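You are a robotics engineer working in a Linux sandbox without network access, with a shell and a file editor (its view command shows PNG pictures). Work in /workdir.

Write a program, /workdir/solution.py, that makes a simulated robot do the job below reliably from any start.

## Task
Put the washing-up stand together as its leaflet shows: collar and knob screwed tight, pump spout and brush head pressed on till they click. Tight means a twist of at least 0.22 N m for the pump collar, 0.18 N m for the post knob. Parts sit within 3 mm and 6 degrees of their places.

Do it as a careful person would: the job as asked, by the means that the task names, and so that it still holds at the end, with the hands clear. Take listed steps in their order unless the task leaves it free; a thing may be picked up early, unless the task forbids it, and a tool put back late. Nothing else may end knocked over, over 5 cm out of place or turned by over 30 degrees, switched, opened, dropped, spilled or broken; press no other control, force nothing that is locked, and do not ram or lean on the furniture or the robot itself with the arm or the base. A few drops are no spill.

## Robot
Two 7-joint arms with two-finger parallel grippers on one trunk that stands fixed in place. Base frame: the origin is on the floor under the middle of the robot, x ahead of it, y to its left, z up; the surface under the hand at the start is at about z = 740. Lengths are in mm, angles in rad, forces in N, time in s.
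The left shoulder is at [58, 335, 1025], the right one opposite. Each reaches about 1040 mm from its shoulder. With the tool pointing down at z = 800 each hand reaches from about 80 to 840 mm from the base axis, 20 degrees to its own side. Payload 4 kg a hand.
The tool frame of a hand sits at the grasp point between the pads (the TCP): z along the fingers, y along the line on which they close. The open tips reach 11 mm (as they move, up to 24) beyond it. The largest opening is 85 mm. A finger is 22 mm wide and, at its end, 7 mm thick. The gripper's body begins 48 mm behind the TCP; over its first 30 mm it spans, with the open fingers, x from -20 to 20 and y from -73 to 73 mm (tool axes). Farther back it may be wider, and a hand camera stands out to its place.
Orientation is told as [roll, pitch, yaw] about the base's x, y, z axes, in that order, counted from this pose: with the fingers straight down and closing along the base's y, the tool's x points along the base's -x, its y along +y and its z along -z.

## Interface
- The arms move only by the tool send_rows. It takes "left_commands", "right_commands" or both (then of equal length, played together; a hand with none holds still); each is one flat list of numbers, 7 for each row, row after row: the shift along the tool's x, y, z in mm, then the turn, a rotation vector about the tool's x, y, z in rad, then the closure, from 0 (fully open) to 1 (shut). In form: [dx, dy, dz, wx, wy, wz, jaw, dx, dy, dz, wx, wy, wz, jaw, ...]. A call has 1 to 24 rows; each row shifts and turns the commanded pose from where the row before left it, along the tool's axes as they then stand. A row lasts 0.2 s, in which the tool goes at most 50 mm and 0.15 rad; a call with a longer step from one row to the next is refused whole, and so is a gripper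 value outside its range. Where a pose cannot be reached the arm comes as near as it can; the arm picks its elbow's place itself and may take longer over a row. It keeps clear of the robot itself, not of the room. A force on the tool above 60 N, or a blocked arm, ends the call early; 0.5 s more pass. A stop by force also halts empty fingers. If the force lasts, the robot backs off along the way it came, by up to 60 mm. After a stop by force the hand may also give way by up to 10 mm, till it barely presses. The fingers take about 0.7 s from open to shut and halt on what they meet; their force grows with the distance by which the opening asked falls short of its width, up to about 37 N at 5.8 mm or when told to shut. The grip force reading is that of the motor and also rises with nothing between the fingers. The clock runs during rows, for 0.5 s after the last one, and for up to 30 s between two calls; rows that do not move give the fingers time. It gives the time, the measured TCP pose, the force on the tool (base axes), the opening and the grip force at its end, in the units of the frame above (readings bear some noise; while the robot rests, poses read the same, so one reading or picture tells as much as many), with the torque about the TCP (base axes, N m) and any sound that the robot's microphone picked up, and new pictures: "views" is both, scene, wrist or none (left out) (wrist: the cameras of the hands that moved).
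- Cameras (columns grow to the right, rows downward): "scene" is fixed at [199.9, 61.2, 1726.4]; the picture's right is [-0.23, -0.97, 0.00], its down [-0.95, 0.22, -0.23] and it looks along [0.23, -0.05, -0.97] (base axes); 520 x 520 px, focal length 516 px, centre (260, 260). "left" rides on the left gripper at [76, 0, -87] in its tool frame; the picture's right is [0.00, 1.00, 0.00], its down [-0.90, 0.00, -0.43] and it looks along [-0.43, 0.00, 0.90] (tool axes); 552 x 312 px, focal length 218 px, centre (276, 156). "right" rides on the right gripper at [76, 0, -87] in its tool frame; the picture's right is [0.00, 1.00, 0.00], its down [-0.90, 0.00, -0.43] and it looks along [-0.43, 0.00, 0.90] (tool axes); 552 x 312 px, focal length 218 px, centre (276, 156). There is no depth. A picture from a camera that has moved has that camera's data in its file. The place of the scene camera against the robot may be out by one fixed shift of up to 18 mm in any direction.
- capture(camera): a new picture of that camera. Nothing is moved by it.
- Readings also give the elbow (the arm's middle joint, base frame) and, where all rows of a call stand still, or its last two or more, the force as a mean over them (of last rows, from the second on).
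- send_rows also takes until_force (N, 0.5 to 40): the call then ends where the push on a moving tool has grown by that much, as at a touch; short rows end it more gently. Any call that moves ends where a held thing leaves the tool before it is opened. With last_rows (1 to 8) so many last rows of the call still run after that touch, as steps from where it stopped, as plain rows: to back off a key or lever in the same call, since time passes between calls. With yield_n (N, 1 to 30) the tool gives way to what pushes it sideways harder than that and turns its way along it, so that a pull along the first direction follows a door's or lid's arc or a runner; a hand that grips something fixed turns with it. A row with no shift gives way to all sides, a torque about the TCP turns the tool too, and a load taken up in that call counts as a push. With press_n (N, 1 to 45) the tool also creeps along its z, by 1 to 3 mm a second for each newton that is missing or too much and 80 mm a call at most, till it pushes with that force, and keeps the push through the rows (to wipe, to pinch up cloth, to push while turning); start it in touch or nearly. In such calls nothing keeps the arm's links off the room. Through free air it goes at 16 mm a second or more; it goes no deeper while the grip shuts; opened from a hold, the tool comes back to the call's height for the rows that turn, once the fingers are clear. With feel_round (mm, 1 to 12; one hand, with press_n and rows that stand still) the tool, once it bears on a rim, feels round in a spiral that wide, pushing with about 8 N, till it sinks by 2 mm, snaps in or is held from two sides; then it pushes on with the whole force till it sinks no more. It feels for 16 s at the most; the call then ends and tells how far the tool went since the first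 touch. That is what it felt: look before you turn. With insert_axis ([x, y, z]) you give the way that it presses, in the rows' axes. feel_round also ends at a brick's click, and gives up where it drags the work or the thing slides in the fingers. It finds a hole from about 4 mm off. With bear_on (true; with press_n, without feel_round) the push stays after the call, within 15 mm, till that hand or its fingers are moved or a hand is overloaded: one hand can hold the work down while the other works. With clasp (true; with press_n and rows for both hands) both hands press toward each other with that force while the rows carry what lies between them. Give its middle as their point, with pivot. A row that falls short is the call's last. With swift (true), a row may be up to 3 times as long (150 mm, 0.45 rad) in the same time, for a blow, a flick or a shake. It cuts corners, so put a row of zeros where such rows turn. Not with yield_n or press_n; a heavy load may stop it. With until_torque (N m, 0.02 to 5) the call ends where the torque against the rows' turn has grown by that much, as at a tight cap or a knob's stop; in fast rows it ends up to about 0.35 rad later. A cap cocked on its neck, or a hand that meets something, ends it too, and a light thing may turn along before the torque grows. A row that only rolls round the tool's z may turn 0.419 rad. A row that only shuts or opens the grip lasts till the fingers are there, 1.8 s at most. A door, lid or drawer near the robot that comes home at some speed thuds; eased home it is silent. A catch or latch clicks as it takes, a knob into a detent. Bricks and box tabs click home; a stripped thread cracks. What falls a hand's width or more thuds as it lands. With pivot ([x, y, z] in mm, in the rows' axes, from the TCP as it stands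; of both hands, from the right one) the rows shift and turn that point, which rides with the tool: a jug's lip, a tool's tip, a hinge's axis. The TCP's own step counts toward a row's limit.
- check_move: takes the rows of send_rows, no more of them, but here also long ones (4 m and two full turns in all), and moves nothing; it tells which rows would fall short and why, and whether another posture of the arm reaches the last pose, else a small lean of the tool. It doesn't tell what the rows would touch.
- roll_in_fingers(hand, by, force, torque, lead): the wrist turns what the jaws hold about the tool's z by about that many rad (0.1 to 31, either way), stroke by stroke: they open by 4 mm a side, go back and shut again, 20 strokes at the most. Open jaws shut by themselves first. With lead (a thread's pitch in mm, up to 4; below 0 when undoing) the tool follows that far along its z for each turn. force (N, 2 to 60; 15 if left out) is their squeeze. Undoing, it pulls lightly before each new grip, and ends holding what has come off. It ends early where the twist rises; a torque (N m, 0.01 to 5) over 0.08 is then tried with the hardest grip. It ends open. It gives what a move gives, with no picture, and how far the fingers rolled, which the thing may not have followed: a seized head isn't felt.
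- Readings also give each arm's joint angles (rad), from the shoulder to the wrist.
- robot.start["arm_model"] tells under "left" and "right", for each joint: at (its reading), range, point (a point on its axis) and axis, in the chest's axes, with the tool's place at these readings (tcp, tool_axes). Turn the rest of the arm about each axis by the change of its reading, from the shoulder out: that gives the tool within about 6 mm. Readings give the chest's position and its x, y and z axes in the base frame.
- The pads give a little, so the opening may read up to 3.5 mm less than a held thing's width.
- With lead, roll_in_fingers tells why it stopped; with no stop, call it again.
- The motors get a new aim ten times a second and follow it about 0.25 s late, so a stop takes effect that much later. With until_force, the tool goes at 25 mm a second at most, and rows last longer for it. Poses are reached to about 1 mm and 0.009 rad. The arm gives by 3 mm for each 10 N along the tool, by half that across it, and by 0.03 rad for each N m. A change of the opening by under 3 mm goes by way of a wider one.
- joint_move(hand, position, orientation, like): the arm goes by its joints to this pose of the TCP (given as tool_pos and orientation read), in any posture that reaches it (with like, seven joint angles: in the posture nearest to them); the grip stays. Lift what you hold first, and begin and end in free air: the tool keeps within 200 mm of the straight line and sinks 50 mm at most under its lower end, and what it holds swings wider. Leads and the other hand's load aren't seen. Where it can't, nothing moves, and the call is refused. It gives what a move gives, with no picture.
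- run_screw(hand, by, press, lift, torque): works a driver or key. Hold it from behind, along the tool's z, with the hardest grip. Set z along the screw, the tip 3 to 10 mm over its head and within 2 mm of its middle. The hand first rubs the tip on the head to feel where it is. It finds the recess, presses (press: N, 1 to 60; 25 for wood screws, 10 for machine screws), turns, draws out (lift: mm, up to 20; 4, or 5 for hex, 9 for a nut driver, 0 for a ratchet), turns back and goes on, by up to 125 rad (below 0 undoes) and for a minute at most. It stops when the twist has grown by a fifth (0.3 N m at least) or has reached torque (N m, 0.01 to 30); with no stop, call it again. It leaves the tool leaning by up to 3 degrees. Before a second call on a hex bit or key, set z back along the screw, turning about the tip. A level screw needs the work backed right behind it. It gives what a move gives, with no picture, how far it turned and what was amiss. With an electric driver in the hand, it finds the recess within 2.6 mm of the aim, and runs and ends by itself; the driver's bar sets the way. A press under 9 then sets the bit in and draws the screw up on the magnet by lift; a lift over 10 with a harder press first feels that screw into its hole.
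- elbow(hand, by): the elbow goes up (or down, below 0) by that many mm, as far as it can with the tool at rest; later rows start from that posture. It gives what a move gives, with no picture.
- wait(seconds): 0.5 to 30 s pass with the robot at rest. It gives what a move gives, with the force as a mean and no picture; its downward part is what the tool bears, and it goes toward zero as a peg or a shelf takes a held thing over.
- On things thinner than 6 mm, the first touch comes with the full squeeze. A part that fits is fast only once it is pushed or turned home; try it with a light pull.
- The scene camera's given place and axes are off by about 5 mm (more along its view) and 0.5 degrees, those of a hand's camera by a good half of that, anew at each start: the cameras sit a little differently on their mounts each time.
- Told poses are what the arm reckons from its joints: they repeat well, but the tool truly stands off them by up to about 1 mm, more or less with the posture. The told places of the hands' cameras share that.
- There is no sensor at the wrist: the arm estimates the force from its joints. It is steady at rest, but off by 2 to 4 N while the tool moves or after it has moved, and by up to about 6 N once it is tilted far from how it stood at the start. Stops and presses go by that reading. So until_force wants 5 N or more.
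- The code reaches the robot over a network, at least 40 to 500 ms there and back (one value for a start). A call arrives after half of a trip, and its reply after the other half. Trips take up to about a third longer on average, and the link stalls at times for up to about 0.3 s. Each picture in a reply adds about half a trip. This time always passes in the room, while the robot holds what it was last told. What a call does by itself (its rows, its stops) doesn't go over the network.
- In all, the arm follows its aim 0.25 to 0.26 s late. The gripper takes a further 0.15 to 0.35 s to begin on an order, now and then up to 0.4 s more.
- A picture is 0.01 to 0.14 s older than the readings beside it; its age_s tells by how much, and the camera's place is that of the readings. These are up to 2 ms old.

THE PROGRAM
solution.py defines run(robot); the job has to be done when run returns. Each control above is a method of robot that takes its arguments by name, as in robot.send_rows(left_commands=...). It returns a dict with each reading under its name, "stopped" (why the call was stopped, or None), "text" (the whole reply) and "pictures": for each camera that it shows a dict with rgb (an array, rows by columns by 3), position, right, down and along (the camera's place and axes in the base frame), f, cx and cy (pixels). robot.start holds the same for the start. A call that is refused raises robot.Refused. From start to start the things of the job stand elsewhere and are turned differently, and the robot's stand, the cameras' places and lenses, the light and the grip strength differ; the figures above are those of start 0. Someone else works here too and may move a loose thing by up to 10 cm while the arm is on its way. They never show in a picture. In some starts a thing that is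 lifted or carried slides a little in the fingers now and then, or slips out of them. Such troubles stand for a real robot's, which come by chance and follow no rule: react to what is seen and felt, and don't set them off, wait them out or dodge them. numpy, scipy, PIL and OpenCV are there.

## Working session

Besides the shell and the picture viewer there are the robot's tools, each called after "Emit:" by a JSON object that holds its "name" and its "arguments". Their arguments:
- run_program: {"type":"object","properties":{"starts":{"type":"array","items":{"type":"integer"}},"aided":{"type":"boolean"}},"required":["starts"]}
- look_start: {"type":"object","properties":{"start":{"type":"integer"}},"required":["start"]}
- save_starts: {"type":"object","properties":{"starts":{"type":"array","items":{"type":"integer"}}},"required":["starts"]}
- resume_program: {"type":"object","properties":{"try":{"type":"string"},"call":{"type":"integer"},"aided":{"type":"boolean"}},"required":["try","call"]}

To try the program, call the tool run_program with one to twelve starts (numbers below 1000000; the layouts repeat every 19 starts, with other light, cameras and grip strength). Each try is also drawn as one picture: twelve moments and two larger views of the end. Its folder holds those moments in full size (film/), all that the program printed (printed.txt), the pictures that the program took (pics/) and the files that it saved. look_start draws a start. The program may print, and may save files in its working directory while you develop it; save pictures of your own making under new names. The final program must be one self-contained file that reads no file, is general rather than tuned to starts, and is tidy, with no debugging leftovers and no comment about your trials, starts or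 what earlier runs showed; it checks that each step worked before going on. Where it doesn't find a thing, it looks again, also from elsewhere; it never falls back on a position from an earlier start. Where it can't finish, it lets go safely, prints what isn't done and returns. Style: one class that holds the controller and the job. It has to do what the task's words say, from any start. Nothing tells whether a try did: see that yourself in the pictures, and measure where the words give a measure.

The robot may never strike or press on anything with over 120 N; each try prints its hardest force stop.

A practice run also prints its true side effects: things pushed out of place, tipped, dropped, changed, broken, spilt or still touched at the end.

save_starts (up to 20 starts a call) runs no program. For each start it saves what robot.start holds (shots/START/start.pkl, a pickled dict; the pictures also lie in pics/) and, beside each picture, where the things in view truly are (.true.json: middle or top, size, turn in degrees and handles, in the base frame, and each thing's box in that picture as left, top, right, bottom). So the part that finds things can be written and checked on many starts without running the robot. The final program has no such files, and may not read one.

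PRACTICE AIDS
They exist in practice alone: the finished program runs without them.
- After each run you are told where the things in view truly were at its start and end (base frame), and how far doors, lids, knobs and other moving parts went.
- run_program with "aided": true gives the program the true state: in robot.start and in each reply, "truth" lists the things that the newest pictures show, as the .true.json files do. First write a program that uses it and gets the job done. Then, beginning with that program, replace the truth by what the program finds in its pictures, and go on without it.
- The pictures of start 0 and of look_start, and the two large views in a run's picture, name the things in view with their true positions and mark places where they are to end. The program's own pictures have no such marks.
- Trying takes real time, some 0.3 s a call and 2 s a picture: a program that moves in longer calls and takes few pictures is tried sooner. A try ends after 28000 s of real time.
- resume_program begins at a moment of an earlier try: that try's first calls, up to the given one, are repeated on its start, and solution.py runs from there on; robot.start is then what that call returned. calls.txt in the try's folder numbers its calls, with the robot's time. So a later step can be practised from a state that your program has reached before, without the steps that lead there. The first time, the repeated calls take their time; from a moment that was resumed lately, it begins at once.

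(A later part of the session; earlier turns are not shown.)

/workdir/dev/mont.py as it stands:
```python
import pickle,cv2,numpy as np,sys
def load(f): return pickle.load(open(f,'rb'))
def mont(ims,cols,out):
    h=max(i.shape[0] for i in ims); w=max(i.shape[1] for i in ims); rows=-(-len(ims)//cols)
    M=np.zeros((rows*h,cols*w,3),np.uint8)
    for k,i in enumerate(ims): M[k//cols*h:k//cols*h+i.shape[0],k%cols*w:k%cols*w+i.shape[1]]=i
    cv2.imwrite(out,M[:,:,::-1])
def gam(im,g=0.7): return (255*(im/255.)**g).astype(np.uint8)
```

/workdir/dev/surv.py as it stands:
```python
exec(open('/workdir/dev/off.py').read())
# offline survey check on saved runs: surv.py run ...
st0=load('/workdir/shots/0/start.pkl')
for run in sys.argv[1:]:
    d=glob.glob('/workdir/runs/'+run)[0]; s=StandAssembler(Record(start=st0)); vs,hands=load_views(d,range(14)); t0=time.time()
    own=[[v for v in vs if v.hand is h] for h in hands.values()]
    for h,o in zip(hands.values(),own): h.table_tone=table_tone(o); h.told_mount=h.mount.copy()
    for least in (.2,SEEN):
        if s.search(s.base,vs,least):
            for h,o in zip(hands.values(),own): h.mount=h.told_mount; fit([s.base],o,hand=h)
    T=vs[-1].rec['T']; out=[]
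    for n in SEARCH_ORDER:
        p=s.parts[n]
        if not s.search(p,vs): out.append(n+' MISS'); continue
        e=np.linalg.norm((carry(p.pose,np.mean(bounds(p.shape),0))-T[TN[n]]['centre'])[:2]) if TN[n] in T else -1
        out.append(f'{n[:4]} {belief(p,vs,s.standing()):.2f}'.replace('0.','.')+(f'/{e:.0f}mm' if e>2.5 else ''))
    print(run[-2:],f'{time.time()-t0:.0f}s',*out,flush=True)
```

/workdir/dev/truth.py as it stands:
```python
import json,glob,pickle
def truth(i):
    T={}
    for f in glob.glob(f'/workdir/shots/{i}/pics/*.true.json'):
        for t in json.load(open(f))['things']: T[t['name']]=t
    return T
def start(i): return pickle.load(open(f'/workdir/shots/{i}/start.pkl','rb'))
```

```bash
cd /workdir && cat src/h_fit.py; cat dev/hooks.py dev/x_a.py dev/x_drop.py dev/build.sh dev/ed.py
```

```text
    # ------------------------------------------------------------- fitting

    def standing_proud(self, hand):
        """How far the load stands above its place."""
        return (self.tool(hand) @ hand.load.pose)[2, 3] - self.home_of(hand.load)[2, 3]

    def aim(self, hand, turned, height):
        """The tool's pose that holds the load so high above its place."""
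        return shifted(self.home_of(hand.load) @ turned, height * UP) @ inverse(hand.load.pose)

    def measure_place(self, thing, views):
        """Measures the stand, and the part of it that the thing goes on; tells whether they are there."""
        host = self.parts[thing.on]
        seen = self.measure(self.base, views, CLOSE_BY * [1, 1, 0, 1, 1, 1])
        return host is not self.base and self.measure(host, views, SEATED + host.sway) or seen

    def line_up(self, hand, turned):
        """Brings the load to just above the mouth of its place."""
        thing = hand.load
        for _ in range(4):
            views = self.study(hand, self.aim(hand, turned, thing.depth + HOVER))
            self.check_grip(hand, views)
            if self.notice_changes(hand, views):
                continue
            if not self.measure_place(thing, views):
                self.find_again(self.base, hand)
                continue
            for height in (8, 2.5):
                self.follow(hand, [self.aim(hand, turned, thing.depth + height)], 6)
            return
        raise RuntimeError(f"the place for the {thing.name} is not to be made out")

    def sink(self, hand, till):
        """Lowers the load with a light push, feeling round where it catches; tells whether it got there."""
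        catches = 0
        while catches < 2:
            before = self.standing_proud(hand)
            self.press(hand, LIGHT_PUSH, np.clip((before - till) / 7 + 1.2, 1.2, 3))
            if self.standing_proud(hand) > max(till, before - 6):
                before = self.standing_proud(hand)
                self.press(hand, LIGHT_PUSH, 1, feel_round=3)
                catches += 1 if self.standing_proud(hand) < before - 1.5 else 2
            if self.standing_proud(hand) <= till:
                return self.standing_proud(hand) > -4
        return False

    def seat(self, hand, turned):
        """Slides the load into its place as far as it goes with a light push."""
        thing = hand.load
        self.clicked = False
        for _ in range(4):
            self.line_up(hand, turned)
            if thing.depth > 50:
                self.follow(hand, [self.aim(hand, turned, 32)], 5, until_force=9)
            if self.sink(hand, thing.loose + 2.5) or self.clicked:
                return
            self.ease_off(hand)
            self.shift(hand, (thing.depth + HOVER - self.standing_proud(hand)) * UP, 8)
        raise RuntimeError(f"the {thing.name} does not go into its place")

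    def click(self, hand):
        """Presses the load on till it clicks: first in the grip, then with the finger tips on its top."""
        thing, grip = hand.load, hand.load.pose
        for force in (13, 17):
            if not self.clicked:
                self.press(hand, force, 1.6)
        self.release(hand)
        if not self.clicked:
            above = self.tool(hand)
            self.set_gap(hand, 0)
            self.follow(hand, [thing.pose @ inverse(grip)], 5, until_force=8)
            for force in (20, 30, 40):
                if not self.clicked:
                    self.press(hand, force, 1.4)
            self.follow(hand, [above], 10)
            self.set_gap(hand, 60)
        return self.clicked

    def wrist_room(self, hand, spot, gap):
        """The widest span of the wrist's roll in which the hand, standing at the spot, is clear."""
        rolls = np.pi + STROKE * np.linspace(-0.5, 0.5, 13)
        now, obstacles = posture(hand, self.tool(hand)), self.obstacles(hand)
        spans, count = ndimage.label([self.clearance(tool_pose(spot, now.heading + roll), gap, obstacles) > 1
                                      for roll in rolls])
        free = rolls[spans == 1 + np.bincount(spans)[1:].argmax()] if count else []
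        return (free[0], free[-1]) if len(free) > 2 else now.roll + np.array([-0.2, 0.2])

    def screw(self, hand):
        """Turns the load down its thread, stroke by stroke, till it has twice resisted more than its twist."""
        self.ease_off(hand)
        thing = self.unload(hand)
        grasp = grasp_of(thing, 0, 0, 0)
        lowest = (self.home_of(thing) @ grasp)[:3, 3]
        end, begin = self.wrist_room(hand, lowest, thing.width + OPEN_WIDE)
        stops, sunk = [False], 0
        while sum(stops[-3:]) < 2 and sunk < 2 * thing.loose:
            stroke = float(np.clip(posture(hand, self.tool(hand)).roll - end, 0.3, 0.8 if stops[-1] else STROKE))
            reply = self.call("roll_in_fingers", hand=hand.name, by=stroke, force=60, lead=thing.lead,
                              torque=thing.twist * (1.6 if stops[-1] else 1.35))
            stops.append("twist" in str(reply["stopped"]))
            sunk += thing.lead * stroke / (2 * np.pi)
            hand.closure = 1 - self.gap(hand) / 85
            spot = lowest + max(0, thing.loose - 1 - sunk) * UP
            start = tool_pose(spot, posture(hand, tool_pose(spot, 0)).heading + begin)
            self.follow(hand, swing(hand, self.tool(hand), self.roll(hand), start))
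        self.follow(hand, [self.tool(hand) @ clear_of(thing, inverse(grasp))], 12)
        return sum(stops[-3:]) == 2

    def in_place(self, thing, hand, turned):
        """Looks at the thing from two sides; tells whether it sits where it belongs."""
        thing.pose = self.home_of(thing) @ turned
        views = self.study(hand, self.tool(hand))
        self.measure_place(thing, views)
        thing.pose = self.home_of(thing) @ turned
        free = copy(thing)
        if not self.measure(free, views, SEATED + thing.sway, ANYHOW):
            raise LookupError(f"the {thing.name} is not in its place")
        offset = inverse(thing.pose) @ free.pose
        miss = np.linalg.norm((carry(offset, thing.middle) - thing.middle) * (1, 1, 0.6))  # height is seen less well
        askew = np.linalg.norm(turn_vector(offset)) if thing.symmetry else lean_of(offset)
        if miss < NEAR_ENOUGH and askew < SQUARE_ENOUGH:
            self.measure(thing, views, SEATED + thing.sway)
            return True
        thing.pose = free.pose
        return False

    def fasten(self, hand):
        """Makes the seated load fast in the way that it needs, and lets go; tells whether it is fast."""
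        if hand.load.twist:
            return self.screw(hand)
        if hand.load.loose:
            return self.click(hand)
        self.release(hand)
        return True

    # ----------------------------------------------------------------- job

    def fetch(self, thing):
        """Brings the thing into its place, by way of the table where it must be turned first; gives the plan."""
        for _ in range(10):
            self.burdens.clear()
            direct = self.plan_home(thing)
            plan = direct or self.plan_detour(thing)
            if plan is None:
                break
            try:
                if self.take(thing, plan):
                    if direct:
                        self.seat(plan.hand, plan.turned)
                        return plan
                    self.set_down(plan.hand, plan.goal @ plan.turned)
            except LookupError:
                self.find_again(thing, plan.hand)
        raise RuntimeError(f"neither hand can bring the {thing.name} to its place")

    def mount(self, thing):
        """Fetches one part and fixes it in its place, starting afresh where that fails."""
        self.unmoved, self.shunned = ["leaflet"], []
        for attempt in range(4):
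            for hand in (self.left, self.right):
                if hand.load:
                    self.put_aside(hand)
            if attempt or thing.pose is None:
                self.find_again(thing, self.left if thing.pose is None or thing.pose[1, 3] > 0 else self.right)
            try:
                plan = self.fetch(thing)
                fast = self.fasten(plan.hand)
                thing.fitted = self.in_place(thing, plan.hand, plan.turned) and fast
            except (LookupError, RuntimeError) as trouble:
                fault = str(trouble)
                continue
            if thing.fitted:
                return
            fault = f"the {thing.name} does not sit {'right' if fast else 'fast'}"
            if thing.twist or thing.loose and fast:
                break
        raise RuntimeError(fault)

    def withdraw(self, hand):
        """Puts down what the hand still holds and takes the hand clear."""
        with suppress(RuntimeError, LookupError):
            if hand.load:
                self.put_aside(hand)
        with suppress(RuntimeError, LookupError):
            if hand.load:
                self.shift(hand, (TABLE - self.tool(hand)[2, 3]) * UP, until_force=LIGHT_PUSH)
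                self.release(hand)
            self.park(hand)

    def run(self):
        try:
            self.survey()
            for hand in (self.right, self.left):
                self.calibrate(hand)
            for name in STEPS:
                self.mount(self.parts[name])
            print("The stand is assembled.")
        except (RuntimeError, self.robot.Refused) as trouble:
            print(f"Stopped: {trouble}. Not done:", ", ".join(n for n in STEPS if not self.parts[n].fitted))
        for hand in (self.left, self.right):
            self.withdraw(hand)


def run(robot):
    StandAssembler(robot).run()


import pickle, time, traceback
np.set_printoptions(precision=2, suppress=True, linewidth=220)
_LOG = open('log.txt', 'w')
def log(*a):
    print(*a, file=_LOG, flush=True)
TN = {'base':'stand base','block':'packing block','leaflet':'stand leaflet','flask':'soap flask','grid':'sponge grid','pot':'brush pot','insert':'pump insert','handle':'brush handle','collar':'pump collar','spout':'pump spout','head':'brush head','post':'square post','bar':'cloth bar','knob':'post knob'}
class Dev(StandAssembler):
    nview = 0; ncall = 0
    def __init__(s, robot):
        s.T = {t['name']: t for t in robot.start.get('truth') or []}
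        super().__init__(robot)
    def call(s, control, **a):
        r = super().call(control, **a); s.ncall += 1
        for t in r.get('truth') or []: s.T[t['name']] = t
        h = a.get('hand') or ('left' if 'left_commands' in a else 'right' if 'right_commands' in a else None)
        extra = [l for l in r['text'].split('\n') if not l.startswith(('time_s', 'left_', 'right_', 'chest', 'left joints', 'right joints', 'taken', 'stops so far', 'hardest press'))]
        if h and control != 'check_move':
            log(f"  #{s.ncall} {s.state['time_s']:.0f}s {control.replace('send_rows', '')} {h[0]}", *[(f'{len(v) // 7}r' if 'commands' in k else f'{k}={v}') for k, v in a.items() if k not in ('hand', 'insert_axis', 'position', 'orientation', 'like')], '|', *s.state[h + '_tool_pos'], '|', *(np.degrees(s.state[h + '_orientation']).round(1)), 'F', *np.round(s.state[h + '_force']).astype(int), 'Tz', s.state[h + '_torque'][2], 'g', s.state[h + '_finger_gap'], 'j', ','.join(f'{q:.1f}' for q in s.state[h + '_joint angles']), 'u', round(unease(getattr(s, h), s.arm(getattr(s, h)), s.left_bound), 2), 'el', round(s.state[h + '_elbow'][1]), *[e.replace("the force on the tool changed by as much as was asked; the commanded pose now lies on the row's line, as far along as the tool got", 'TOUCH') for e in extra])
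        elif extra: log(f'  #{s.ncall}', control, *extra)
        return r
    def view(s, hand, picture):
        v = super().view(hand, picture); v.index = s.nview
        pickle.dump(dict(pic=picture, hand=hand.name, tool=v.tool, gap=s.gap(hand), mount=hand.mount, tone=getattr(hand, 'table_tone', None), T=dict(s.T), ncall=s.ncall,
                         parts={n: (p.pose, p.held, p.fitted) for n, p in s.parts.items()}), open(f'v{s.nview:03d}.pkl', 'wb'))
        log(f'  view {s.nview} {hand.name}'); s.nview += 1
        return v
    def search(s, thing, views, *a, **k):
        _POL.clear(); t0 = time.time(); r = super().search(thing, views, *a, **k)
        log('search', thing.name, r, f'{time.time() - t0:.0f}s', *([[v.index for v in views], *_POL] if k else []), *([round(belief(thing, views, s.standing()), 2), s.vs(thing)] if r else [])); return r
    def measure(s, thing, views, *a, **k):
        p0 = thing.pose; _FITS.clear(); r = super().measure(thing, views, *a, **k)
        log('measure', thing.name + '*' * thing.held, r, [v.index for v in views], *[f'{b:.2f}{(q @ [*thing.pivot, 1] - p0 @ [*thing.pivot, 1])[:3].round(1)}' for b, q in _FITS], s.vs(thing, views[-1].tool)); return r
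    def vs(s, p, tool=None):
        if p.pose is None: return 'nowhere'
        if p.held and tool is None: tool = s.tool(s.left if s.left.load else s.right)
        q = tool @ p.pose if p.held else p.pose
        t = s.T.get(TN[p.name]); c = carry(q, np.mean(bounds(p.shape), 0))
        return f"at {c.round(1)} y{yaw_of(q) / DEG:.1f} l{lean_of(q) / DEG:.1f}" + (f" | err {(c - t['centre']).round(1)} y{t['yaw']} l{t['tilt']}" if t else '')
    def checkpoint(s, name):
        hs = {h.name: {k: (v.name if k == 'load' and v else v) for k, v in vars(h).items()} for h in (s.left, s.right)}
        ps = {n: {k: v for k, v in vars(p).items() if k in ('pose', 'held', 'fitted', 'pivot')} for n, p in s.parts.items()}
        pickle.dump(dict(hands=hs, parts=ps, T=s.T, misc={k: v for k, v in vars(s).items() if k in ('left_bound', 'bare', 'foreign', 'clicked', 'ncall', 'nview')}), open(f'cp_{name}.pkl', 'wb'))
        log('== checkpoint', name, 'call', s.ncall, 't', s.state['time_s'])
    def restore(s, blob):
        import base64
        d = pickle.loads(base64.b64decode(blob)); vars(s).update(d['misc']); s.T = {**d['T'], **s.T}
        for n, v in d['parts'].items(): vars(s.parts[n]).update(v)
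        for h in (s.left, s.right):
            d['hands'][h.name].pop('rest'); vars(h).update(d['hands'][h.name]); h.load = s.parts[h.load] if h.load else None
    def take(s, thing, r):
        log('take', thing.name, r.hand.name, round(float(r.cost), 1), 'tilt', round(float(180 - lean_of(r.grasp) / DEG)), 'spare', round(r.opening - thing.width), 'to', r.goal[:3, 3].round())
        ok = super().take(thing, r)
        if not ok: log('TAKE FAILED', thing.name)
        else: log('held', thing.name, carry(thing.pose, thing.pivot), turn_vector(thing.pose @ r.grasp) / DEG, 'force', s.state[r.hand.name + '_gripper_force'])
        return ok
    def mount(s, thing):
        super().mount(thing); s.checkpoint(thing.name)
    def sink(s, hand, till):
        r = super().sink(hand, till)
        if not r: s.look(hand); log('SINK FAILED', hand.load.name, s.vs(hand.load))
        return r
    def press(s, hand, *a, **k):
        r = super().press(hand, *a, **k)
        if hand.load and hand.load.on: log('press', hand.load.name, np.round(a, 1), k, 'left', (s.tool(hand) @ hand.load.pose)[:3, 3] - s.home_of(hand.load)[:3, 3], 'F', r[hand.name + '_force'])
        return r
    def find_again(s, thing, hand):
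        log('FIND AGAIN', thing.name, s.vs(thing)); return super().find_again(thing, hand)
    def calibrate(s, h):
        m = h.mount; super().calibrate(h); log('calib', h.name, h.mount[:3, 3] - m[:3, 3], turn_vector(inverse(m) @ h.mount) / DEG)
    def in_place(s, thing, hand, turned):
        r = super().in_place(thing, hand, turned); o = inverse(s.home_of(thing) @ turned) @ thing.pose
        log('in_place' if r else 'NOT IN PLACE', thing.name, o[:3, 3].round(1), (turn_vector(o) / DEG).round(1)); return r
    def withdraw(s, hand):
        log('withdraw', hand.name); return super().withdraw(hand)
_FITS = []; _refined = refined; _print = print
def refined(*a):
    r = _refined(*a); _FITS.append((r.belief, r.pose)); return r
_POL = []; _polished = polished
def polished(t, f, *a):
    r = _polished(t, f, *a); _POL.append(f'{lean_of(r.pose) / DEG:.0f}@{carry(r.pose, t.cloud)[:, 2].min() - TABLE:.0f}:{r.belief:.2f}'); return r
def print(*a, **k):
    _print(*a, **k)
    if not k: log('PRINT', *a)
def begin(robot):
    if STATE:
        r = robot.wait(seconds=0.5); st = pickle.loads(__import__('base64').b64decode(START))
        for k, v in {**st, **{k: v for k, v in r.items() if k != 'pictures'}}.items(): robot.start[k] = v
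    s = Dev(robot)
    if STATE: s.restore(STATE); s.ncall += 1
    return s
def run(robot):
    try: Dev(robot).run()
    except Exception: log(traceback.format_exc()); print('EXC')
# drops parts on purpose (dev only) and lets the program recover
class Drop(Dev):
    def seat(s, hand, turned):
        t = hand.load
        if t.name in s.todo:
            s.todo.remove(t.name)
            s.travel(hand, shifted(s.tool(hand), (TABLE + s.rng.uniform(90, 140) - carry(s.tool(hand) @ t.pose, t.cloud)[:, 2].min()) * UP))
            tool = s.tool(hand); way = unit((s.home_of(t) - tool)[:3, 3] * [1, 1, 0])
            goal = shifted(tool, 30 * way) @ pose(rot=turn([s.rng.uniform(-.3, .3), s.rng.uniform(-.3, .3), 0]))
            if s.clearance(goal, 85, s.obstacles(hand), t, t.pose) > 10: s.follow(hand, [goal])
            s.unload(hand); s.set_gap(hand, 85); s.call('wait', seconds=2); s.follow(hand, [tool]); s.look(hand)
            log('DROPPED', t.name, s.T.get(TN[t.name])['centre'], 'tilt', s.T.get(TN[t.name])['tilt'], 'from', t.pose[:3, 3].round())
            raise LookupError('dropped')
        return super().seat(hand, turned)
    def mount(s, t):
        if t.on != 'base' and not s.parts[t.on].fitted or t.name == 'collar' and not s.parts['insert'].fitted: return
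        try: super().mount(t)
        except RuntimeError as e:
            log('GAVE UP', t.name, e)
            for h in (s.left, s.right): s.withdraw(h)
def run(robot):
    s = Drop(robot); s.rng = np.random.default_rng(int(sum(robot.start['left_tool_pos']) * 10))
    s.todo = list(s.rng.choice(STEPS, NDROP, replace=False)); log('TODO', s.todo)
    try: s.run()
    except Exception: log(traceback.format_exc()); print('EXC')
NDROP = 4
#!/bin/bash
# build.sh [devfile [checkpoint.pkl]]
cd /workdir
if [ -n "$1" ]; then
python3 - "$2" > /tmp/state.py <<'P'
import sys,base64,pickle
f=sys.argv[1]
if f:
    st=pickle.load(open('/workdir/shots/0/start.pkl','rb'))
    st={'arm_model':st['arm_model'],'pictures':{k:{a:b for a,b in v.items() if a!='rgb'} for k,v in st['pictures'].items()}}
    print('STATE =',base64.b64encode(open(f,'rb').read())); print('START =',base64.b64encode(pickle.dumps(st)))
    print('resume at call',pickle.load(open(f,'rb'))['misc']['ncall'],file=sys.stderr)
else: print('STATE = None')
P
cat $(LC_ALL=C ls src/*.py) dev/hooks.py /tmp/state.py $1 > solution.py; else cat $(LC_ALL=C ls src/*.py) > solution.py; fi
python3 -m py_compile solution.py && wc -l solution.py
def sub(f,*pairs):
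    f='/workdir/'+f; s=open(f).read()
    for a,b in pairs:
        if isinstance(a,tuple):
            assert s.count(a[0])==1,(f,a[0],s.count(a[0])); i=s.index(a[0]); j=s.index(a[1],i+1) if a[1] else len(s); s=s[:i]+b+s[j:]
        else:
            assert s.count(a)==1,(f,a,s.count(a)); s=s.replace(a,b)
    open(f,'w').write(s)
```

```bash
cd /workdir && cat dev/ev.sh; ls runs | sed 's/_start.*//' | uniq -c | tr '\n' ' '; for r in 023 024 025 026 028; do for d in runs/${r}_*; do grep -H -E "leaves the tool|left the tool|slipped|DROPPED" $d/log.txt 2>/dev/null | cut -c1-260; done; done | grep -v DROPPED | head -40
```

```text
#!/bin/bash
# events of a run
for d in /workdir/runs/$1*; do echo "== ${d##*/}"; grep -E 'TAKE FAILED|SINK FAILED|FIND AGAIN|NOT IN PLACE|DROPPED|GAVE UP|PRINT|Error|left the tool|measure .* False|thud|crack|pop|blocked|force on the tool' $d/log.txt | sed -E 's/^ +(#[0-9]+ [0-9]+s [a-z_]* [lr]) .* el -?[0-9]+/\1/' | cut -c1-${2:-130} | tr -s ' ' | head -${3:-14}; done
      1 002       1 003       1 004       1 005       1 006       1 007       1 008       4 009       1 010       9 011       9 012       1 013       1 014       1 015       1 016       1 017       4 018      12 019       7 021      12 022       1 023      12 024       1 025       8 026      12 027      12 028 runs/024_start81/log.txt:  #136 282s  r 18r | 403.2 139.5 876.9 | 0.3 -0.2 -79.7 F 0 -1 0 Tz 0.3 g 0.0 j3 -0.3 el -117 stopped in row 8 (right hand): the held thing left the tool; the commanded pose is now the measured one
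runs/026_start82/log.txt:  #170 352s  l 11r | 346.6 -19.8 826.3 | 0.1 0.1 133.5 F -1 -2 1 Tz 0.04 g 0.0 j 1.0,0.6,0.1,1.8,-0.1,0.7,0.0 u 0.06 el 135 stopped in row 11 (left hand): the held thing left the tool; the commanded pose is now the measured one
runs/026_start84/log.txt:  #368 726s  r 16r | 391.9 -82.7 928.8 | -0.1 -0.2 -172.0 F -1 0 0 Tz 0.02 g 0.0 j 0.1,0.5,-0.7,1.8,0.4,1.0,-0.8 u 0.36 el -310 heard: thud stopped in row 13 (right hand): the held thing left the tool; the commanded pose is now the mea
runs/028_start100/log.txt:  #297 550s  l 17r | 545.0 143.4 924.5 | 0.0 0.1 158.6 F 1 -1 2 Tz -0.28 g 0.0 j 0.4,0.6,0.1,1.4,-0.1,1.1,0.1 u 0.06 el 234 heard: thud stopped in row 11 (left hand): the held thing left the tool; the commanded pose is now the measure
runs/028_start100/log.txt:  #331 619s  l 17r | 555.9 141.4 923.9 | 0.4 0.1 152.7 F 0 -2 1 Tz -0.14 g 0.0 j 0.5,0.6,0.2,1.4,-0.1,1.1,0.2 u 0.08 el 227 heard: thud stopped in row 11 (left hand): the held thing left the tool; the commanded pose is now the measure
runs/028_start115/log.txt:  #185 355s  r 5r | 488.2 66.4 817.7 | 0.0 0.3 -99.8 F 0 -1 3 Tz 0.02 g 0.0 j 0.6,0.9,-0.3,1.3,0.3,1.0,0.5 u 0.21 el -155 stopped in row 5 (right hand): the held thing left the tool; the commanded pose is now the measured one
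runs/028_start116/log.txt:  #486 917s  l 21r | 470.7 230.5 988.4 | 0.4 0.4 123.3 F 0 -2 1 Tz 0.04 g 0.0 j 0.5,0.3,0.3,1.7,-0.1,1.2,0.9 u 0.18 el 274 stopped in row 15 (left hand): the held thing left the tool; the commanded pose is now the measured one
runs/028_start119/log.txt:  #104 238s  l 13r | 515.2 161.7 845.1 | -0.3 0.2 175.9 F 0 0 2 Tz -0.05 g 0.0 j 0.5,0.6,0.3,1.7,-0.2,0.9,-0.1 u 0.17 el 202 stopped in row 10 (left hand): the held thing left the tool; the commanded pose is now the measured one
```

```bash
cd /workdir && cat dev/plans2.py dev/fake.py dev/par.sh; wc -l dev/mock.py; (timeout 500 python3 dev/surv.py 028_start100 | tail -20)
```

```text
exec(open('/workdir/dev/plans.py').read().split("if __name__")[0])
rng=np.random.default_rng(1)
for st in map(int,sys.argv[1:]):
    s=scene(st)
    for n in STEPS:
        t=s.parts[n]; p0=t.pose; spots=s.free_spots(t)
        for rest in t.rests:
            if lean_of(rest)<.1: continue
            t.pose=pose(spots[rng.integers(len(spots))],about_z(rng.uniform(0,7)))@rest; t0=time.time()
            print(st,n,round(lean_of(rest)/DEG),t.pose[:2,3].round(),*dry(s,t,True),f'{time.time()-t0:.0f}s',flush=True)
        t.pose=s.home_of(t); t.fitted=True
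def fake(cp):
    st=load('/workdir/shots/0/start.pkl'); s=StandAssembler(Record(start=st)); d=load(cp); vars(s).update(d['misc']); s.T=d['T']
    for n,v in d['parts'].items(): vars(s.parts[n]).update(v)
    for h in (s.left,s.right): vars(h).update(d['hands'][h.name]); h.load=s.parts[h.load] if h.load else None
    return s
#!/bin/bash
cd /workdir; export OMP_NUM_THREADS=1
python3 $1 19 20 21 22 23 24 25 26 27 28 > /tmp/a.txt 2>&1 &
python3 $1 29 30 31 32 33 34 35 36 37 > /tmp/b.txt 2>&1; wait; cat /tmp/a.txt /tmp/b.txt
47 dev/mock.py
00 31s bloc .83 leaf .73/26mm post .80 flas .77 hand .83 pot .73 head .83 grid .86 bar .81 spou .81 knob .73 inse .73 coll .82
```

```bash
cd /workdir && grep -nE "^take|FIND AGAIN|left the tool|^search .*\[|PRINT|in_place" runs/028_start100/log.txt | cut -c1-200 | head -50; cat dev/mock.py | cut -c1-220; cat dev/plans.py | cut -c1-200
```

```text
45:search base True 20s 0.63 at [540.6  36.7 753. ] y-91.4 l0.0 | err [ 0.6 -1.3  0. ] y-91.0 l0
46:search base True 25s 0.82 at [540.   37.8 753. ] y-91.2 l0.0 | err [-0.  -0.2 -0. ] y-91.0 l0
47:search block True 12s 0.83 at [ 520.  -185.2  775. ] y76.8 l0.0 | err [ 0.  -1.2 -0. ] y-103.0 l0
48:search leaflet True 10s 0.73 at [801.7  78.8 872.5] y-85.8 l63.0 | err [-26.3  -2.2  -0.5] y-86.0 l0
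49:search post True 4s 0.8 at [ 513.6 -212.4  867. ] y78.8 l0.0 | err [-0.4 -0.4  0. ] y-103.0 l0
50:search flask True 32s 0.77 at [611.1 288.9 787. ] y77.7 l0.0 | err [ 0.1 -0.1 -0. ] y168.0 l0
51:search handle True 7s 0.83 at [387.3 -13.5 800.6] y11.7 l0.0 | err [ 0.3 -1.5 -0.4] y-18.0 l0
52:search pot True 5s 0.73 at [662.9  19.7 761. ] y5.9 l0.0 | err [-0.1 -0.3 -0. ] y85.0 l0
53:search head True 11s 0.83 at [ 644.7 -176.1  758.1] y7.7 l0.0 | err [-0.3 -0.1  0.1] y123.0 l0
54:search grid True 38s 0.86 at [357.1 192.7 748. ] y103.0 l0.0 | err [ 0.1 -0.3 -0. ] y103.0 l0
55:search bar True 37s 0.81 at [ 375.2 -176.3  753. ] y89.9 l0.0 | err [-0.8 -0.3 -0. ] y90.0 l0
56:search spout True 35s 0.49 at [458.4 314.7 752.1] y-42.7 l0.0 | err [ 71.4 221.7   0.1] y85.0 l0
57:search knob True 25s 0.66 at [374.6  92.6 749.5] y36.1 l0.0 | err [ -91.4 -231.4    0.5] y164.0 l0
58:search insert True 4s 0.73 at [ 526.5 -158.   798. ] y75.3 l0.0 | err [-0.5 -1.  -0. ] y-103.0 l0
59:search collar True 5s 0.82 at [660.9 181.7 748. ] y-13.9 l0.0 | err [ 0.9 -0.3 -0. ] y73.0 l0
68:FIND AGAIN base at [538.8  37.2 753. ] y-90.9 l0.0 | err [55.8 -9.8 -0. ] y-89.0 l0
74:search base True 5s 0.91 at [482.8  45.9 753. ] y-89.3 l0.0 | err [-0.2 -1.1 -0. ] y-89.0 l0
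100:take flask left 2.7 tilt 0 spare 24 to [471. 131. 752.]
133:in_place flask [-0.4 -0.1 -0. ] [ 0. -0.  0.]
135:take grid right 7.3 tilt 0 spare 24 to [459.  46. 760.]
181:in_place grid [-0.7  0.5  0. ] [ 0. -0.  0.]
183:take pot left 5.9 tilt 0 spare 24 to [470. -39. 752.]
219:in_place pot [-0.1  0.5 -0. ] [ 0.  0. -0.]
221:take insert right 9.8 tilt 10 spare 24 to [471. 131. 768.]
260:in_place insert [ 0.7 -0.2  0. ] [-0.   0.1  0. ]
262:take handle left 2.3 tilt 0 spare 24 to [470. -39. 760.]
308:in_place handle [ 0.  -0.4  0. ] [ 0.1  0.  -0. ]
310:take collar left 4.6 tilt 0 spare 24 to [471. 131. 836.]
323:  #297 550s  l 17r | 545.0 143.4 924.5 | 0.0 0.1 158.6 F 1 -1 2 Tz -0.28 g 0.0 j 0.4,0.6,0.1,1.4,-0.1,1.1,0.1 u 0.06 el 234 heard: thud stopped in row 11 (left hand): the held thing left the tool;
324:FIND AGAIN collar at [546.  144.8 906.5] y8.6 l0.2 | err [-102.   -26.2  158.5] y22.0 l0
331:search collar True 7s [66, 67, 68] 0@-0:0.92 0@26:0.39 0@70:0.26 90@0:0.50 90@26:0.53 90@70:0.57 180@-0:0.59 180@26:0.40 180@70:0.27 0@-0:0.92 0.92 at [649.3 170.4 748. ] y-5.1 l0.0 | err [ 1.3 -0
340:search collar True 6s [69, 70, 71] 0@-0:0.85 0@26:0.18 90@0:0.32 90@26:0.38 180@-0:0.42 180@26:0.29 0@-0:0.85 0.85 at [648.6 170.4 748. ] y-2.2 l0.0 | err [ 0.6 -0.6 -0. ] y22.0 l0
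341:take collar left 4.2 tilt 0 spare 24 to [471. 131. 836.]
354:  #331 619s  l 17r | 555.9 141.4 923.9 | 0.4 0.1 152.7 F 0 -2 1 Tz -0.14 g 0.0 j 0.5,0.6,0.2,1.4,-0.1,1.1,0.2 u 0.08 el 227 heard: thud stopped in row 11 (left hand): the held thing left the tool;
355:FIND AGAIN collar at [556.9 143.1 905.7] y18.1 l0.4 | err [-81.1 -24.9 157.7] y56.0 l0
362:search collar True 7s [75, 76, 77] 0@-0:0.88 0@26:0.48 0@70:0.22 90@-0:0.52 90@26:0.62 90@70:0.34 180@-0:0.58 180@26:0.46 180@70:0.27 0@-0:0.88 0.88 at [639.1 167.6 748. ] y-6.8 l0.0 | err [ 1.1 -
371:search collar True 6s [78, 79, 80] 0@-0:0.86 0@26:0.15 90@0:0.33 90@26:0.26 180@-0:0.43 180@26:0.22 0@-0:0.86 0.86 at [638.5 167.6 748. ] y-7.1 l0.0 | err [ 0.5 -0.4 -0. ] y56.0 l0
372:take collar left 4.0 tilt 0 spare 24 to [471. 131. 836.]
426:in_place collar [0.  0.2 0. ] [-0. -0.  0.]
428:take spout left 3.9 tilt 0 spare 24 to [471. 131. 864.]
435:FIND AGAIN spout at [458.4 314.7 752.1] y-42.7 l0.0 | err [ 71.4 221.7   0.1] y85.0 l0
446:search spout True 18s [90, 91, 92] 0@-0:0.58 0@26:0.37 90@-0:0.57 90@26:0.50 90@-0:0.58 90@26:0.40 180@-0:0.55 180@26:0.44 95@-24:0.66 0.58 at [478.6 325.  749.2] y94.2 l90.0 | err [ 91.6 232.   -
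460:search spout False 16s [93, 94, 95] 0@-0:0.34 0@26:0.36 90@0:0.38 90@26:0.30 90@-0:0.38 90@26:0.26 180@-0:0.33 180@26:0.39 92@-25:0.50
478:search spout True 42s [90, 91, 92, 96, 97, 98, 99, 100, 101] 0@-0:0.52 0@26:0.45 90@-0:0.58 90@26:0.39 90@0:0.56 90@26:0.40 180@-0:0.47 180@26:0.36 86@-26:0.68 0.58 at [468.3 335.9 749.2] y174.6 l
494:search spout False 15s [102, 103, 104] 0@-0:0.34 0@26:0.40 90@-0:0.40 90@26:0.27 90@-0:0.37 90@26:0.24 180@-0:0.33 180@26:0.30 89@-23:0.48
510:search spout True 50s [90, 91, 92, 96, 97, 98, 99, 100, 101, 105, 106, 107, 108, 109, 110] 0@-0:0.49 0@26:0.42 90@-0:0.56 90@26:0.35 90@-0:0.53 90@26:0.38 180@-0:0.46 180@26:0.34 86@-25:0.66 0.56 
530:search spout False 16s [111, 112, 113] 0@-0:0.31 0@26:0.32 90@0:0.41 90@26:0.30 90@-0:0.40 90@26:0.30 180@-0:0.32 180@26:0.37 91@-24:0.48
531:FIND AGAIN spout at [468.7 335.4 749.2] y171.8 l90.0 | err [ 81.7 242.4  -2.8] y85.0 l0
541:search spout True 17s [114, 115, 116] 0@-0:0.59 0@26:0.37 90@0:0.57 90@26:0.48 90@0:0.59 90@26:0.42 180@-0:0.48 180@26:0.45 95@-31:0.68 0.59 at [478.7 325.6 749.2] y99.4 l90.0 | err [ 91.7 232.6  
555:search spout False 15s [117, 118, 119] 0@-0:0.33 0@26:0.28 90@-0:0.42 90@26:0.27 90@-0:0.39 90@26:0.28 180@-0:0.34 180@26:0.33 91@-23:0.48
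# kinematic smoke test of the whole job (no pictures): python3 dev/mock.py 19 20 ...
_n=__name__; __name__='x'; exec(open('/workdir/dev/plans.py').read()); __name__=_n
class Refused(Exception): pass
class Mock(StandAssembler):
    def setup(s):
        s.A={h.name:s.arm(h) for h in (s.left,s.right)}; s.n={}; s.maxel=0; s.maxu=0; s.lim=0; s.notes=[]; s.target=None
        for h in (s.left,s.right): s.put(h)
    def put(s,h):
        a=s.A[h.name]; n=h.name
        s.state.update({n+'_tool_pos':a.tool[:3,3].copy(),n+'_orientation':Rotation.from_matrix(a.tool[:3,:3]@TOOL_DOWN).as_euler('xyz'),n+'_joint angles':a.joints,n+'_elbow':a.elbow})
    def go(s,h,g):
        a=s.A[h.name]=rehearsed(h,s.A[h.name],g)
        if sum(s.n.values())>12: s.maxel=max(s.maxel,a.elbow[1]); s.maxu=max(s.maxu,unease(h,a,s.left_bound))
        r=np.array(h.model['range']); s.lim+=bool(((a.joints<r[:,0])|(a.joints>r[:,1])).any())
    def call(s,c,**a):
        s.n[c]=s.n.get(c,0)+1; stopped=None
        if c=='send_rows':
            h=s.left if 'left_commands' in a else s.right; g=s.tool(h)
            for r in np.reshape(a[h.name+'_commands'],(-1,7)):
                assert np.linalg.norm(r[:3])<=50 and np.linalg.norm(r[3:6])<=.15
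                g=g@pose(r[:3],turn(r[3:6])); s.go(h,g)
            t=h.load or s.target
            s.state[h.name+'_finger_gap']=max(85*(1-r[6]),t.width if t and r[6]==1 else 0)
            if 'press_n' in a and h.load and np.linalg.norm((g@h.load.pose-s.home_of(h.load))[:2,3])<5:
                s.go(h,shifted(g,-(s.standing_proud(h)-h.load.loose)*UP)); s.clicked=a['press_n']>12; s.turned=0
            s.put(h)
        if c=='joint_move':
            h=getattr(s,a['hand']); s.dev=max(getattr(s,'dev',0),np.linalg.norm((linkage(h,(s.A[h.name].joints+a['like'])/2).tool-s.A[h.name].tool)[:3,3])); s.A[h.name]=linkage(h,a['like']); g=pose(a['position'],Rotation
        if c=='roll_in_fingers':
            h=getattr(s,a['hand']); g=s.tool(h)
            for k in range(1,21): s.go(h,g@pose(rot=about_z(a['by']*k/20)))
            s.turned+=a['by']*a['lead']/2/np.pi; stopped='twist' if s.turned>6.5 else None; s.state[h.name+'_finger_gap']=50; s.put(h)
        return {**s.state,'stopped':stopped,'text':''}
    def look(s,h): return Record(hand=h,tool=s.tool(h))
    def measure(s,*a): return True
    def notice_changes(s,*a): return False
    def find_again(s,t,h): s.notes.append('find '+t.name)
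    def survey(s):
        for h in (s.left,s.right): s.sweep(h)
    def calibrate(s,h): s.look_round(h,carry(s.base.pose,[(-30,0,90),(30,0,90)]*2))
    def take(s,t,p): s.target=t; return super().take(t,p)
def mock(st,shot=None):
    o=scene(st); s=Mock(Record(start=load(f'/workdir/shots/{st%19 if shot is None else shot}/start.pkl'),Refused=Refused))
    s.parts,s.base,s.bare,s.foreign,s.left_bound=o.parts,o.base,o.bare,o.foreign,o.left_bound; s.setup(); return s
if __name__=='__main__':
  for st in map(int,sys.argv[1:]):
    t0=time.time(); s=mock(st,51 if st==32 else None); s.run(); print(st,s.n,'el',round(s.maxel),'bound',round(s.left_bound),'u',round(s.maxu,1),'lim',s.lim,'dev',round(s.dev,1),s.notes,round(time.time()-t0),flush=True)
exec(open('/workdir/dev/off.py').read())
gt=load('/workdir/dev/gt.pkl'); st0=load('/workdir/shots/0/start.pkl')
def scene(st):
    s=StandAssembler(Record(start=st0)); vs,hands=load_views(SURVEYS[st])
    for h in hands.values(): h.mount=gt[st]['mounts'][h.name]; h.table_tone=table_tone([v for v in vs if v.hand is h])
    for n,p in gt[st]['poses'].items(): s.parts[n].pose=p
    s.parts['leaflet'].pose=s.parts['leaflet'].pose@pose((0,148.5,0))
    s.map_table(vs); return s
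def dry(s,t,verbose=False):
    out=[]
    for k in range(5):
        s.burdens.clear(); d=s.plan_home(t); p=d or s.plan_detour(t)
        if not p: out.append('NONE'); break
        h=p.hand; g=inverse(p.grasp); a=t.pose@p.grasp; b=shifted(p.goal@p.turned@p.grasp,((t.depth if d else 0)+HOVER)*UP); hov=a@clear_of(t,g)
        r1=s.route(h,h.rest,posture(h,h.rest).roll,hov,p.opening); a2=shifted(a,s.rise(t)*UP); r2=s.route(h,a2,posture(h,a2).roll,b,t.width,t,g)
        tilt=round(180-lean_of(p.grasp)/DEG); w=''
        if d and t.twist:
            h.load=t; t.held=True; s.tool=lambda hh: b; w=np.ptp(s.wrist_room(h,(p.goal@p.grasp)[:3,3],t.width+OPEN_WIDE)); w='' if w>2.39 else f' span{w:.1f}'; h.load=None; t.held=False
        if p.cost>9 or tilt or not d or not r1 or not r2 or w or verbose: out.append(f"{'' if d else 'detour'+str(p.goal[:2,3])}{h.name[0]}{p.cost:.0f}/{tilt}/{p.opening-t.width:.0f}/{np.hypot(*carry(
        t.pose=p.goal@p.turned
        if d: break
    return out
if __name__=='__main__':
  for st in map(int,sys.argv[1:]):
    s=scene(st); line=[]; t0=time.time()
    for n in STEPS:
        o=dry(s,s.parts[n]); s.parts[n].fitted=True
        if o: line.append(n+':'+','.join(o))
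    print(st,round(time.time()-t0),*line,flush=True)
```

```bash
cd /workdir && grep -hE "^DROPPED|^GAVE UP" runs/02[2-6]_*/log.txt | awk '{print}' | cut -c1-110 | sort -k2,2 -s | head -90
```

```text
GAVE UP flask neither hand can bring the flask to its place
GAVE UP handle neither hand can bring the handle to its place
GAVE UP knob the knob does not sit fast
GAVE UP post neither hand can bring the post to its place
GAVE UP collar the collar is not to be seen
GAVE UP pot neither hand can bring the pot to its place
GAVE UP post the right hand finds no clear way
GAVE UP flask the flask is not to be seen
GAVE UP knob the knob does not sit fast
GAVE UP spout neither hand can bring the spout to its place
GAVE UP head the right hand finds no clear way
GAVE UP post neither hand can bring the post to its place
GAVE UP post the post is not to be seen
DROPPED collar [590.0, -12.0, 748.0] tilt 0 from [595. -11. 837.]
DROPPED collar [777.0, -270.0, 759.0] tilt 90 from [613.  91. 837.]
DROPPED collar [537.0, 243.0, 748.0] tilt 0 from [536. 239. 846.]
DROPPED collar [327.0, 144.0, 748.0] tilt 0 from [320. 151. 862.]
DROPPED flask [584.0, 362.0, 766.0] tilt 90 from [510. 287. 876.]
DROPPED flask [678.0, 371.0, 766.0] tilt 90 from [609. 268. 837.]
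DROPPED flask [520.0, -28.0, 776.0] tilt 90 from [533.  67. 873.]
DROPPED grid [342.0, 98.0, 748.0] tilt 0 from [354.  97. 879.]
DROPPED grid [387.0, 168.0, 748.0] tilt 0 from [385. 169. 850.]
DROPPED grid [401.0, 310.0, 748.0] tilt 0 from [402. 309. 861.]
DROPPED grid [508.0, 354.0, 748.0] tilt 180 from [535. 300. 863.]
DROPPED grid [329.0, 244.0, 748.0] tilt 0 from [328. 247. 861.]
DROPPED handle [628.0, 23.0, 754.0] tilt 93 from [579. -20. 873.]
DROPPED handle [387.0, -215.0, 801.0] tilt 0 from [ 389. -200.  884.]
DROPPED handle [573.0, -314.0, 756.0] tilt 89 from [ 516. -268.  880.]
DROPPED handle [582.0, -214.0, 801.0] tilt 0 from [ 576. -232.  854.]
DROPPED head [371.0, -17.0, 758.0] tilt 0 from [364. -47. 834.]
DROPPED head [353.0, -189.0, 758.0] tilt 0 from [ 410. -211.  867.]
DROPPED head [451.0, 53.0, 758.0] tilt 0 from [440.  82. 859.]
DROPPED head [422.0, -199.0, 758.0] tilt 0 from [ 444. -164.  844.]
DROPPED insert [445.0, -203.0, 751.0] tilt 82 from [ 551. -109.  834.]
DROPPED insert [533.0, -23.0, 774.0] tilt 77 from [522. -57. 863.]
DROPPED insert [531.0, 18.0, 750.0] tilt 82 from [567. -45. 850.]
DROPPED insert [510.0, -332.0, 755.0] tilt 91 from [ 520. -153.  866.]
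DROPPED knob [225.0, 211.0, 749.0] tilt 0 from [291. 214. 834.]
DROPPED knob [450.0, 409.0, 749.0] tilt 0 from [378. 324. 833.]
DROPPED post [572.0, -41.0, 767.0] tilt 105 from [ 496. -149.  882.]
DROPPED post [800.0, -262.0, 748.0] tilt 90 from [ 660. -135.  859.]
DROPPED post [484.0, -203.0, 907.0] tilt 0 from [ 485. -200.  867.]
DROPPED post [493.0, -5.0, 799.0] tilt 109 from [ 501. -126.  875.]
DROPPED post [567.0, -95.0, 907.0] tilt 0 from [567. -95. 867.]
DROPPED pot [706.0, -78.0, 763.0] tilt 90 from [ 603. -110.  856.]
DROPPED pot [433.0, -106.0, 761.0] tilt 0 from [ 440. -113.  845.]
DROPPED pot [405.0, -278.0, 761.0] tilt 0 from [ 405. -278.  830.]
DROPPED pot [625.0, -69.0, 763.0] tilt 90 from [638.  20. 869.]
DROPPED pot [271.0, -33.0, 763.0] tilt 90 from [343. -62. 848.]
DROPPED spout [342.0, 117.0, 752.0] tilt 0 from [344. 120. 843.]
DROPPED spout [351.0, 265.0, 752.0] tilt 180 from [355. 168. 863.]
```

```bash
cd /workdir && ls runs/027_start104 runs/028_start115 | head -60; tail -5 runs/027_start104/printed.txt; grep -nE "FIND AGAIN|^search grid|PRINT" runs/028_start115/log.txt | cut -c1-330; cat dev/off.py | cut -c1-200
```

```text
runs/027_start104:
calls.txt
film
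film.png
pics
printed.txt
solution.py

runs/028_start115:
calls.txt
cp_flask.pkl
film
film.png
log.txt
pics
printed.txt
solution.py
v000.pkl
v001.pkl
v002.pkl
v003.pkl
v004.pkl
v005.pkl
v006.pkl
v007.pkl
v008.pkl
v009.pkl
v010.pkl
v011.pkl
v012.pkl
v013.pkl
v014.pkl
v015.pkl
v016.pkl
v017.pkl
v018.pkl
v019.pkl
v020.pkl
v021.pkl
v022.pkl
v023.pkl
v024.pkl
v025.pkl
v026.pkl
v027.pkl
v028.pkl
v029.pkl
v030.pkl
v031.pkl
v032.pkl
v033.pkl
v034.pkl
v035.pkl
v036.pkl
v037.pkl
v038.pkl
v039.pkl
v040.pkl
v041.pkl
v042.pkl
Stopped: neither hand can bring the pot to its place. Not done: pot, insert, handle, collar, spout, head, post, bar, knob
58:search grid True 29s 0.91 at [327.6 110.6 748. ] y9.2 l0.0 | err [-1.4 -0.4  0. ] y9.0 l0
197:FIND AGAIN grid at [488.2  66.5 797. ] y80.2 l0.1 | err [-11.8   1.5  25. ] y80.0 l10
204:search grid True 26s [39, 40, 41] 0@-0:0.53 0@26:0.78 0@70:0.39 90@-0:0.61 90@26:0.47 90@70:0.45 90@-0:0.43 90@26:0.42 90@70:0.55 0@26:0.78 0.78 at [499.   64.5 774. ] y79.4 l0.0 | err [-1.  -0.5  2. ] y80.0 l10
215:search grid True 21s [42, 43, 44] 0@-0:0.30 0@26:0.54 90@-0:0.29 90@26:0.29 90@-0:0.26 90@26:0.32 10@20:0.91 0.91 at [498.8  64.7 772.1] y79.5 l9.9 | err [-1.2 -0.3  0.1] y80.0 l10
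216:FIND AGAIN grid at [498.8  64.7 772.1] y79.5 l9.9 | err [-1.2 -0.3  0.1] y80.0 l10
223:search grid True 21s [45, 46, 47] 0@-0:0.27 0@26:0.80 0@70:0.40 90@-0:0.64 90@26:0.52 90@70:0.44 90@-0:0.68 90@26:0.52 90@70:0.41 0@26:0.80 0.8 at [498.4  64.8 774. ] y79.5 l0.0 | err [-1.6 -0.2  2. ] y80.0 l10
236:search grid True 22s [48, 49, 50] 0@-0:0.29 0@26:0.56 90@-0:0.60 90@26:0.28 90@-0:0.26 90@26:0.31 10@20:0.91 0.91 at [498.8  64.7 772.2] y79.6 l9.9 | err [-1.2 -0.3  0.2] y80.0 l10
237:FIND AGAIN grid at [498.8  64.7 772.2] y79.6 l9.9 | err [-1.2 -0.3  0.2] y80.0 l10
244:search grid True 19s [51, 52, 53] 0@-0:0.27 0@26:0.81 0@70:0.37 90@-0:0.41 90@26:0.50 90@70:0.49 90@-0:0.41 90@26:0.46 90@70:0.37 0@26:0.81 0.81 at [498.8  64.3 774. ] y79.5 l0.0 | err [-1.2 -0.7  2. ] y80.0 l10
253:search grid True 21s [54, 55, 56] 0@-0:0.31 0@26:0.55 90@-0:0.31 90@26:0.28 90@-0:0.28 90@26:0.33 10@20:0.91 0.91 at [498.8  64.5 772.2] y79.5 l10.1 | err [-1.2 -0.5  0.2] y80.0 l10
254:FIND AGAIN grid at [498.8  64.5 772.2] y79.5 l10.1 | err [-1.2 -0.5  0.2] y80.0 l10
261:search grid True 27s [57, 58, 59] 0@-0:0.33 0@26:0.80 0@70:0.38 90@-0:0.59 90@26:0.48 90@70:0.47 90@-0:0.39 90@26:0.50 90@70:0.38 0@26:0.80 0.8 at [498.5  64.4 774. ] y79.5 l0.0 | err [-1.5 -0.6  2. ] y80.0 l10
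270:search grid True 25s [60, 61, 62] 0@-0:0.32 0@26:0.54 90@-0:0.39 90@26:0.27 90@-0:0.23 90@26:0.32 10@20:0.92 0.92 at [498.8  64.6 772.1] y79.5 l10.1 | err [-1.2 -0.4  0.1] y80.0 l10
271:PRINT Stopped: neither hand can bring the grid to its place. Not done: grid, pot, insert, handle, collar, spout, head, post, bar, knob
import sys,glob,pickle,os,time
sys.path.insert(0,'/workdir/dev')
_src=''.join(open(f).read() for f in sorted(glob.glob('/workdir/src/*.py'))); open('/tmp/_all.py','w').write(_src); exec(compile(_src,'/tmp/_all.py','exec'))
from mont import load,mont,gam
from truth import truth
np.set_printoptions(precision=2, suppress=True, linewidth=220)
TN = {'base':'stand base','block':'packing block','leaflet':'stand leaflet','flask':'soap flask','grid':'sponge grid','pot':'brush pot','insert':'pump insert','handle':'brush handle','collar':'pump co
SURVEYS={int(d.split('start')[1]):d for d in glob.glob('/workdir/runs/01[012]_start*')}
def load_views(d,idx=None,own_mount=False):
    hands={}; vs=[]
    fs=sorted(glob.glob(d+'/v*.pkl')) if idx is None else [f'{d}/v{i:03d}.pkl' for i in idx]
    for f in fs:
        r=load(f)
        h=Record(name=r['hand'],load=None,mount=r['mount'].copy(),table_tone=r.get('tone')) if own_mount else hands.setdefault(r['hand'],Record(name=r['hand'],load=None,mount=r['mount'].copy(),table_t
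        v=make_view(r['pic'],h,r['tool'],r['gap']); v.rec=r; v.index=int(f[-7:-4]); vs.append(v)
    return vs,hands
def true_pose(name,T,P):
    t=T[TN[name]]; c=np.array(t.get('middle') or t.get('centre'),float); yaw=np.radians(t.get('turn',t.get('turned',t.get('yaw',0))))
    lo,hi=bounds(P[name].shape); R=about_z(yaw)
    if name=='spout': c=c+12*np.array([-np.sin(yaw),np.cos(yaw),0])
    return pose(c-R@[0,0,hi[2]/2],R)
def draw(v,things,others=(),s=2,g=0.8,crop=None):
    im=cv2.resize(gam(v.rgb,g),None,fx=s,fy=s,interpolation=cv2.INTER_CUBIC)
    for t in things:
        if t.pose is None: continue
        fr=place_in(t,v); eye=carry(inverse(fr),camera_of(v)[:3,3])
        m,_,_=visible_edges(t.shape,eye,2.5*max(np.linalg.norm(eye),60)/v.focal)
        if not len(m): continue
        w=carry(fr,m); w=w[in_sight(v,w,[o for o in others if o.name!=t.name])]
        for p in project(v,w)[0]: cv2.circle(im,tuple(int(x) for x in np.round(((p+.5)*s-.5)*16)),12,(255,0,0),-1,cv2.LINE_AA,4)
    if crop is not None: im=im[crop[1]*s:crop[3]*s,crop[0]*s:crop[2]*s]
    return im
```

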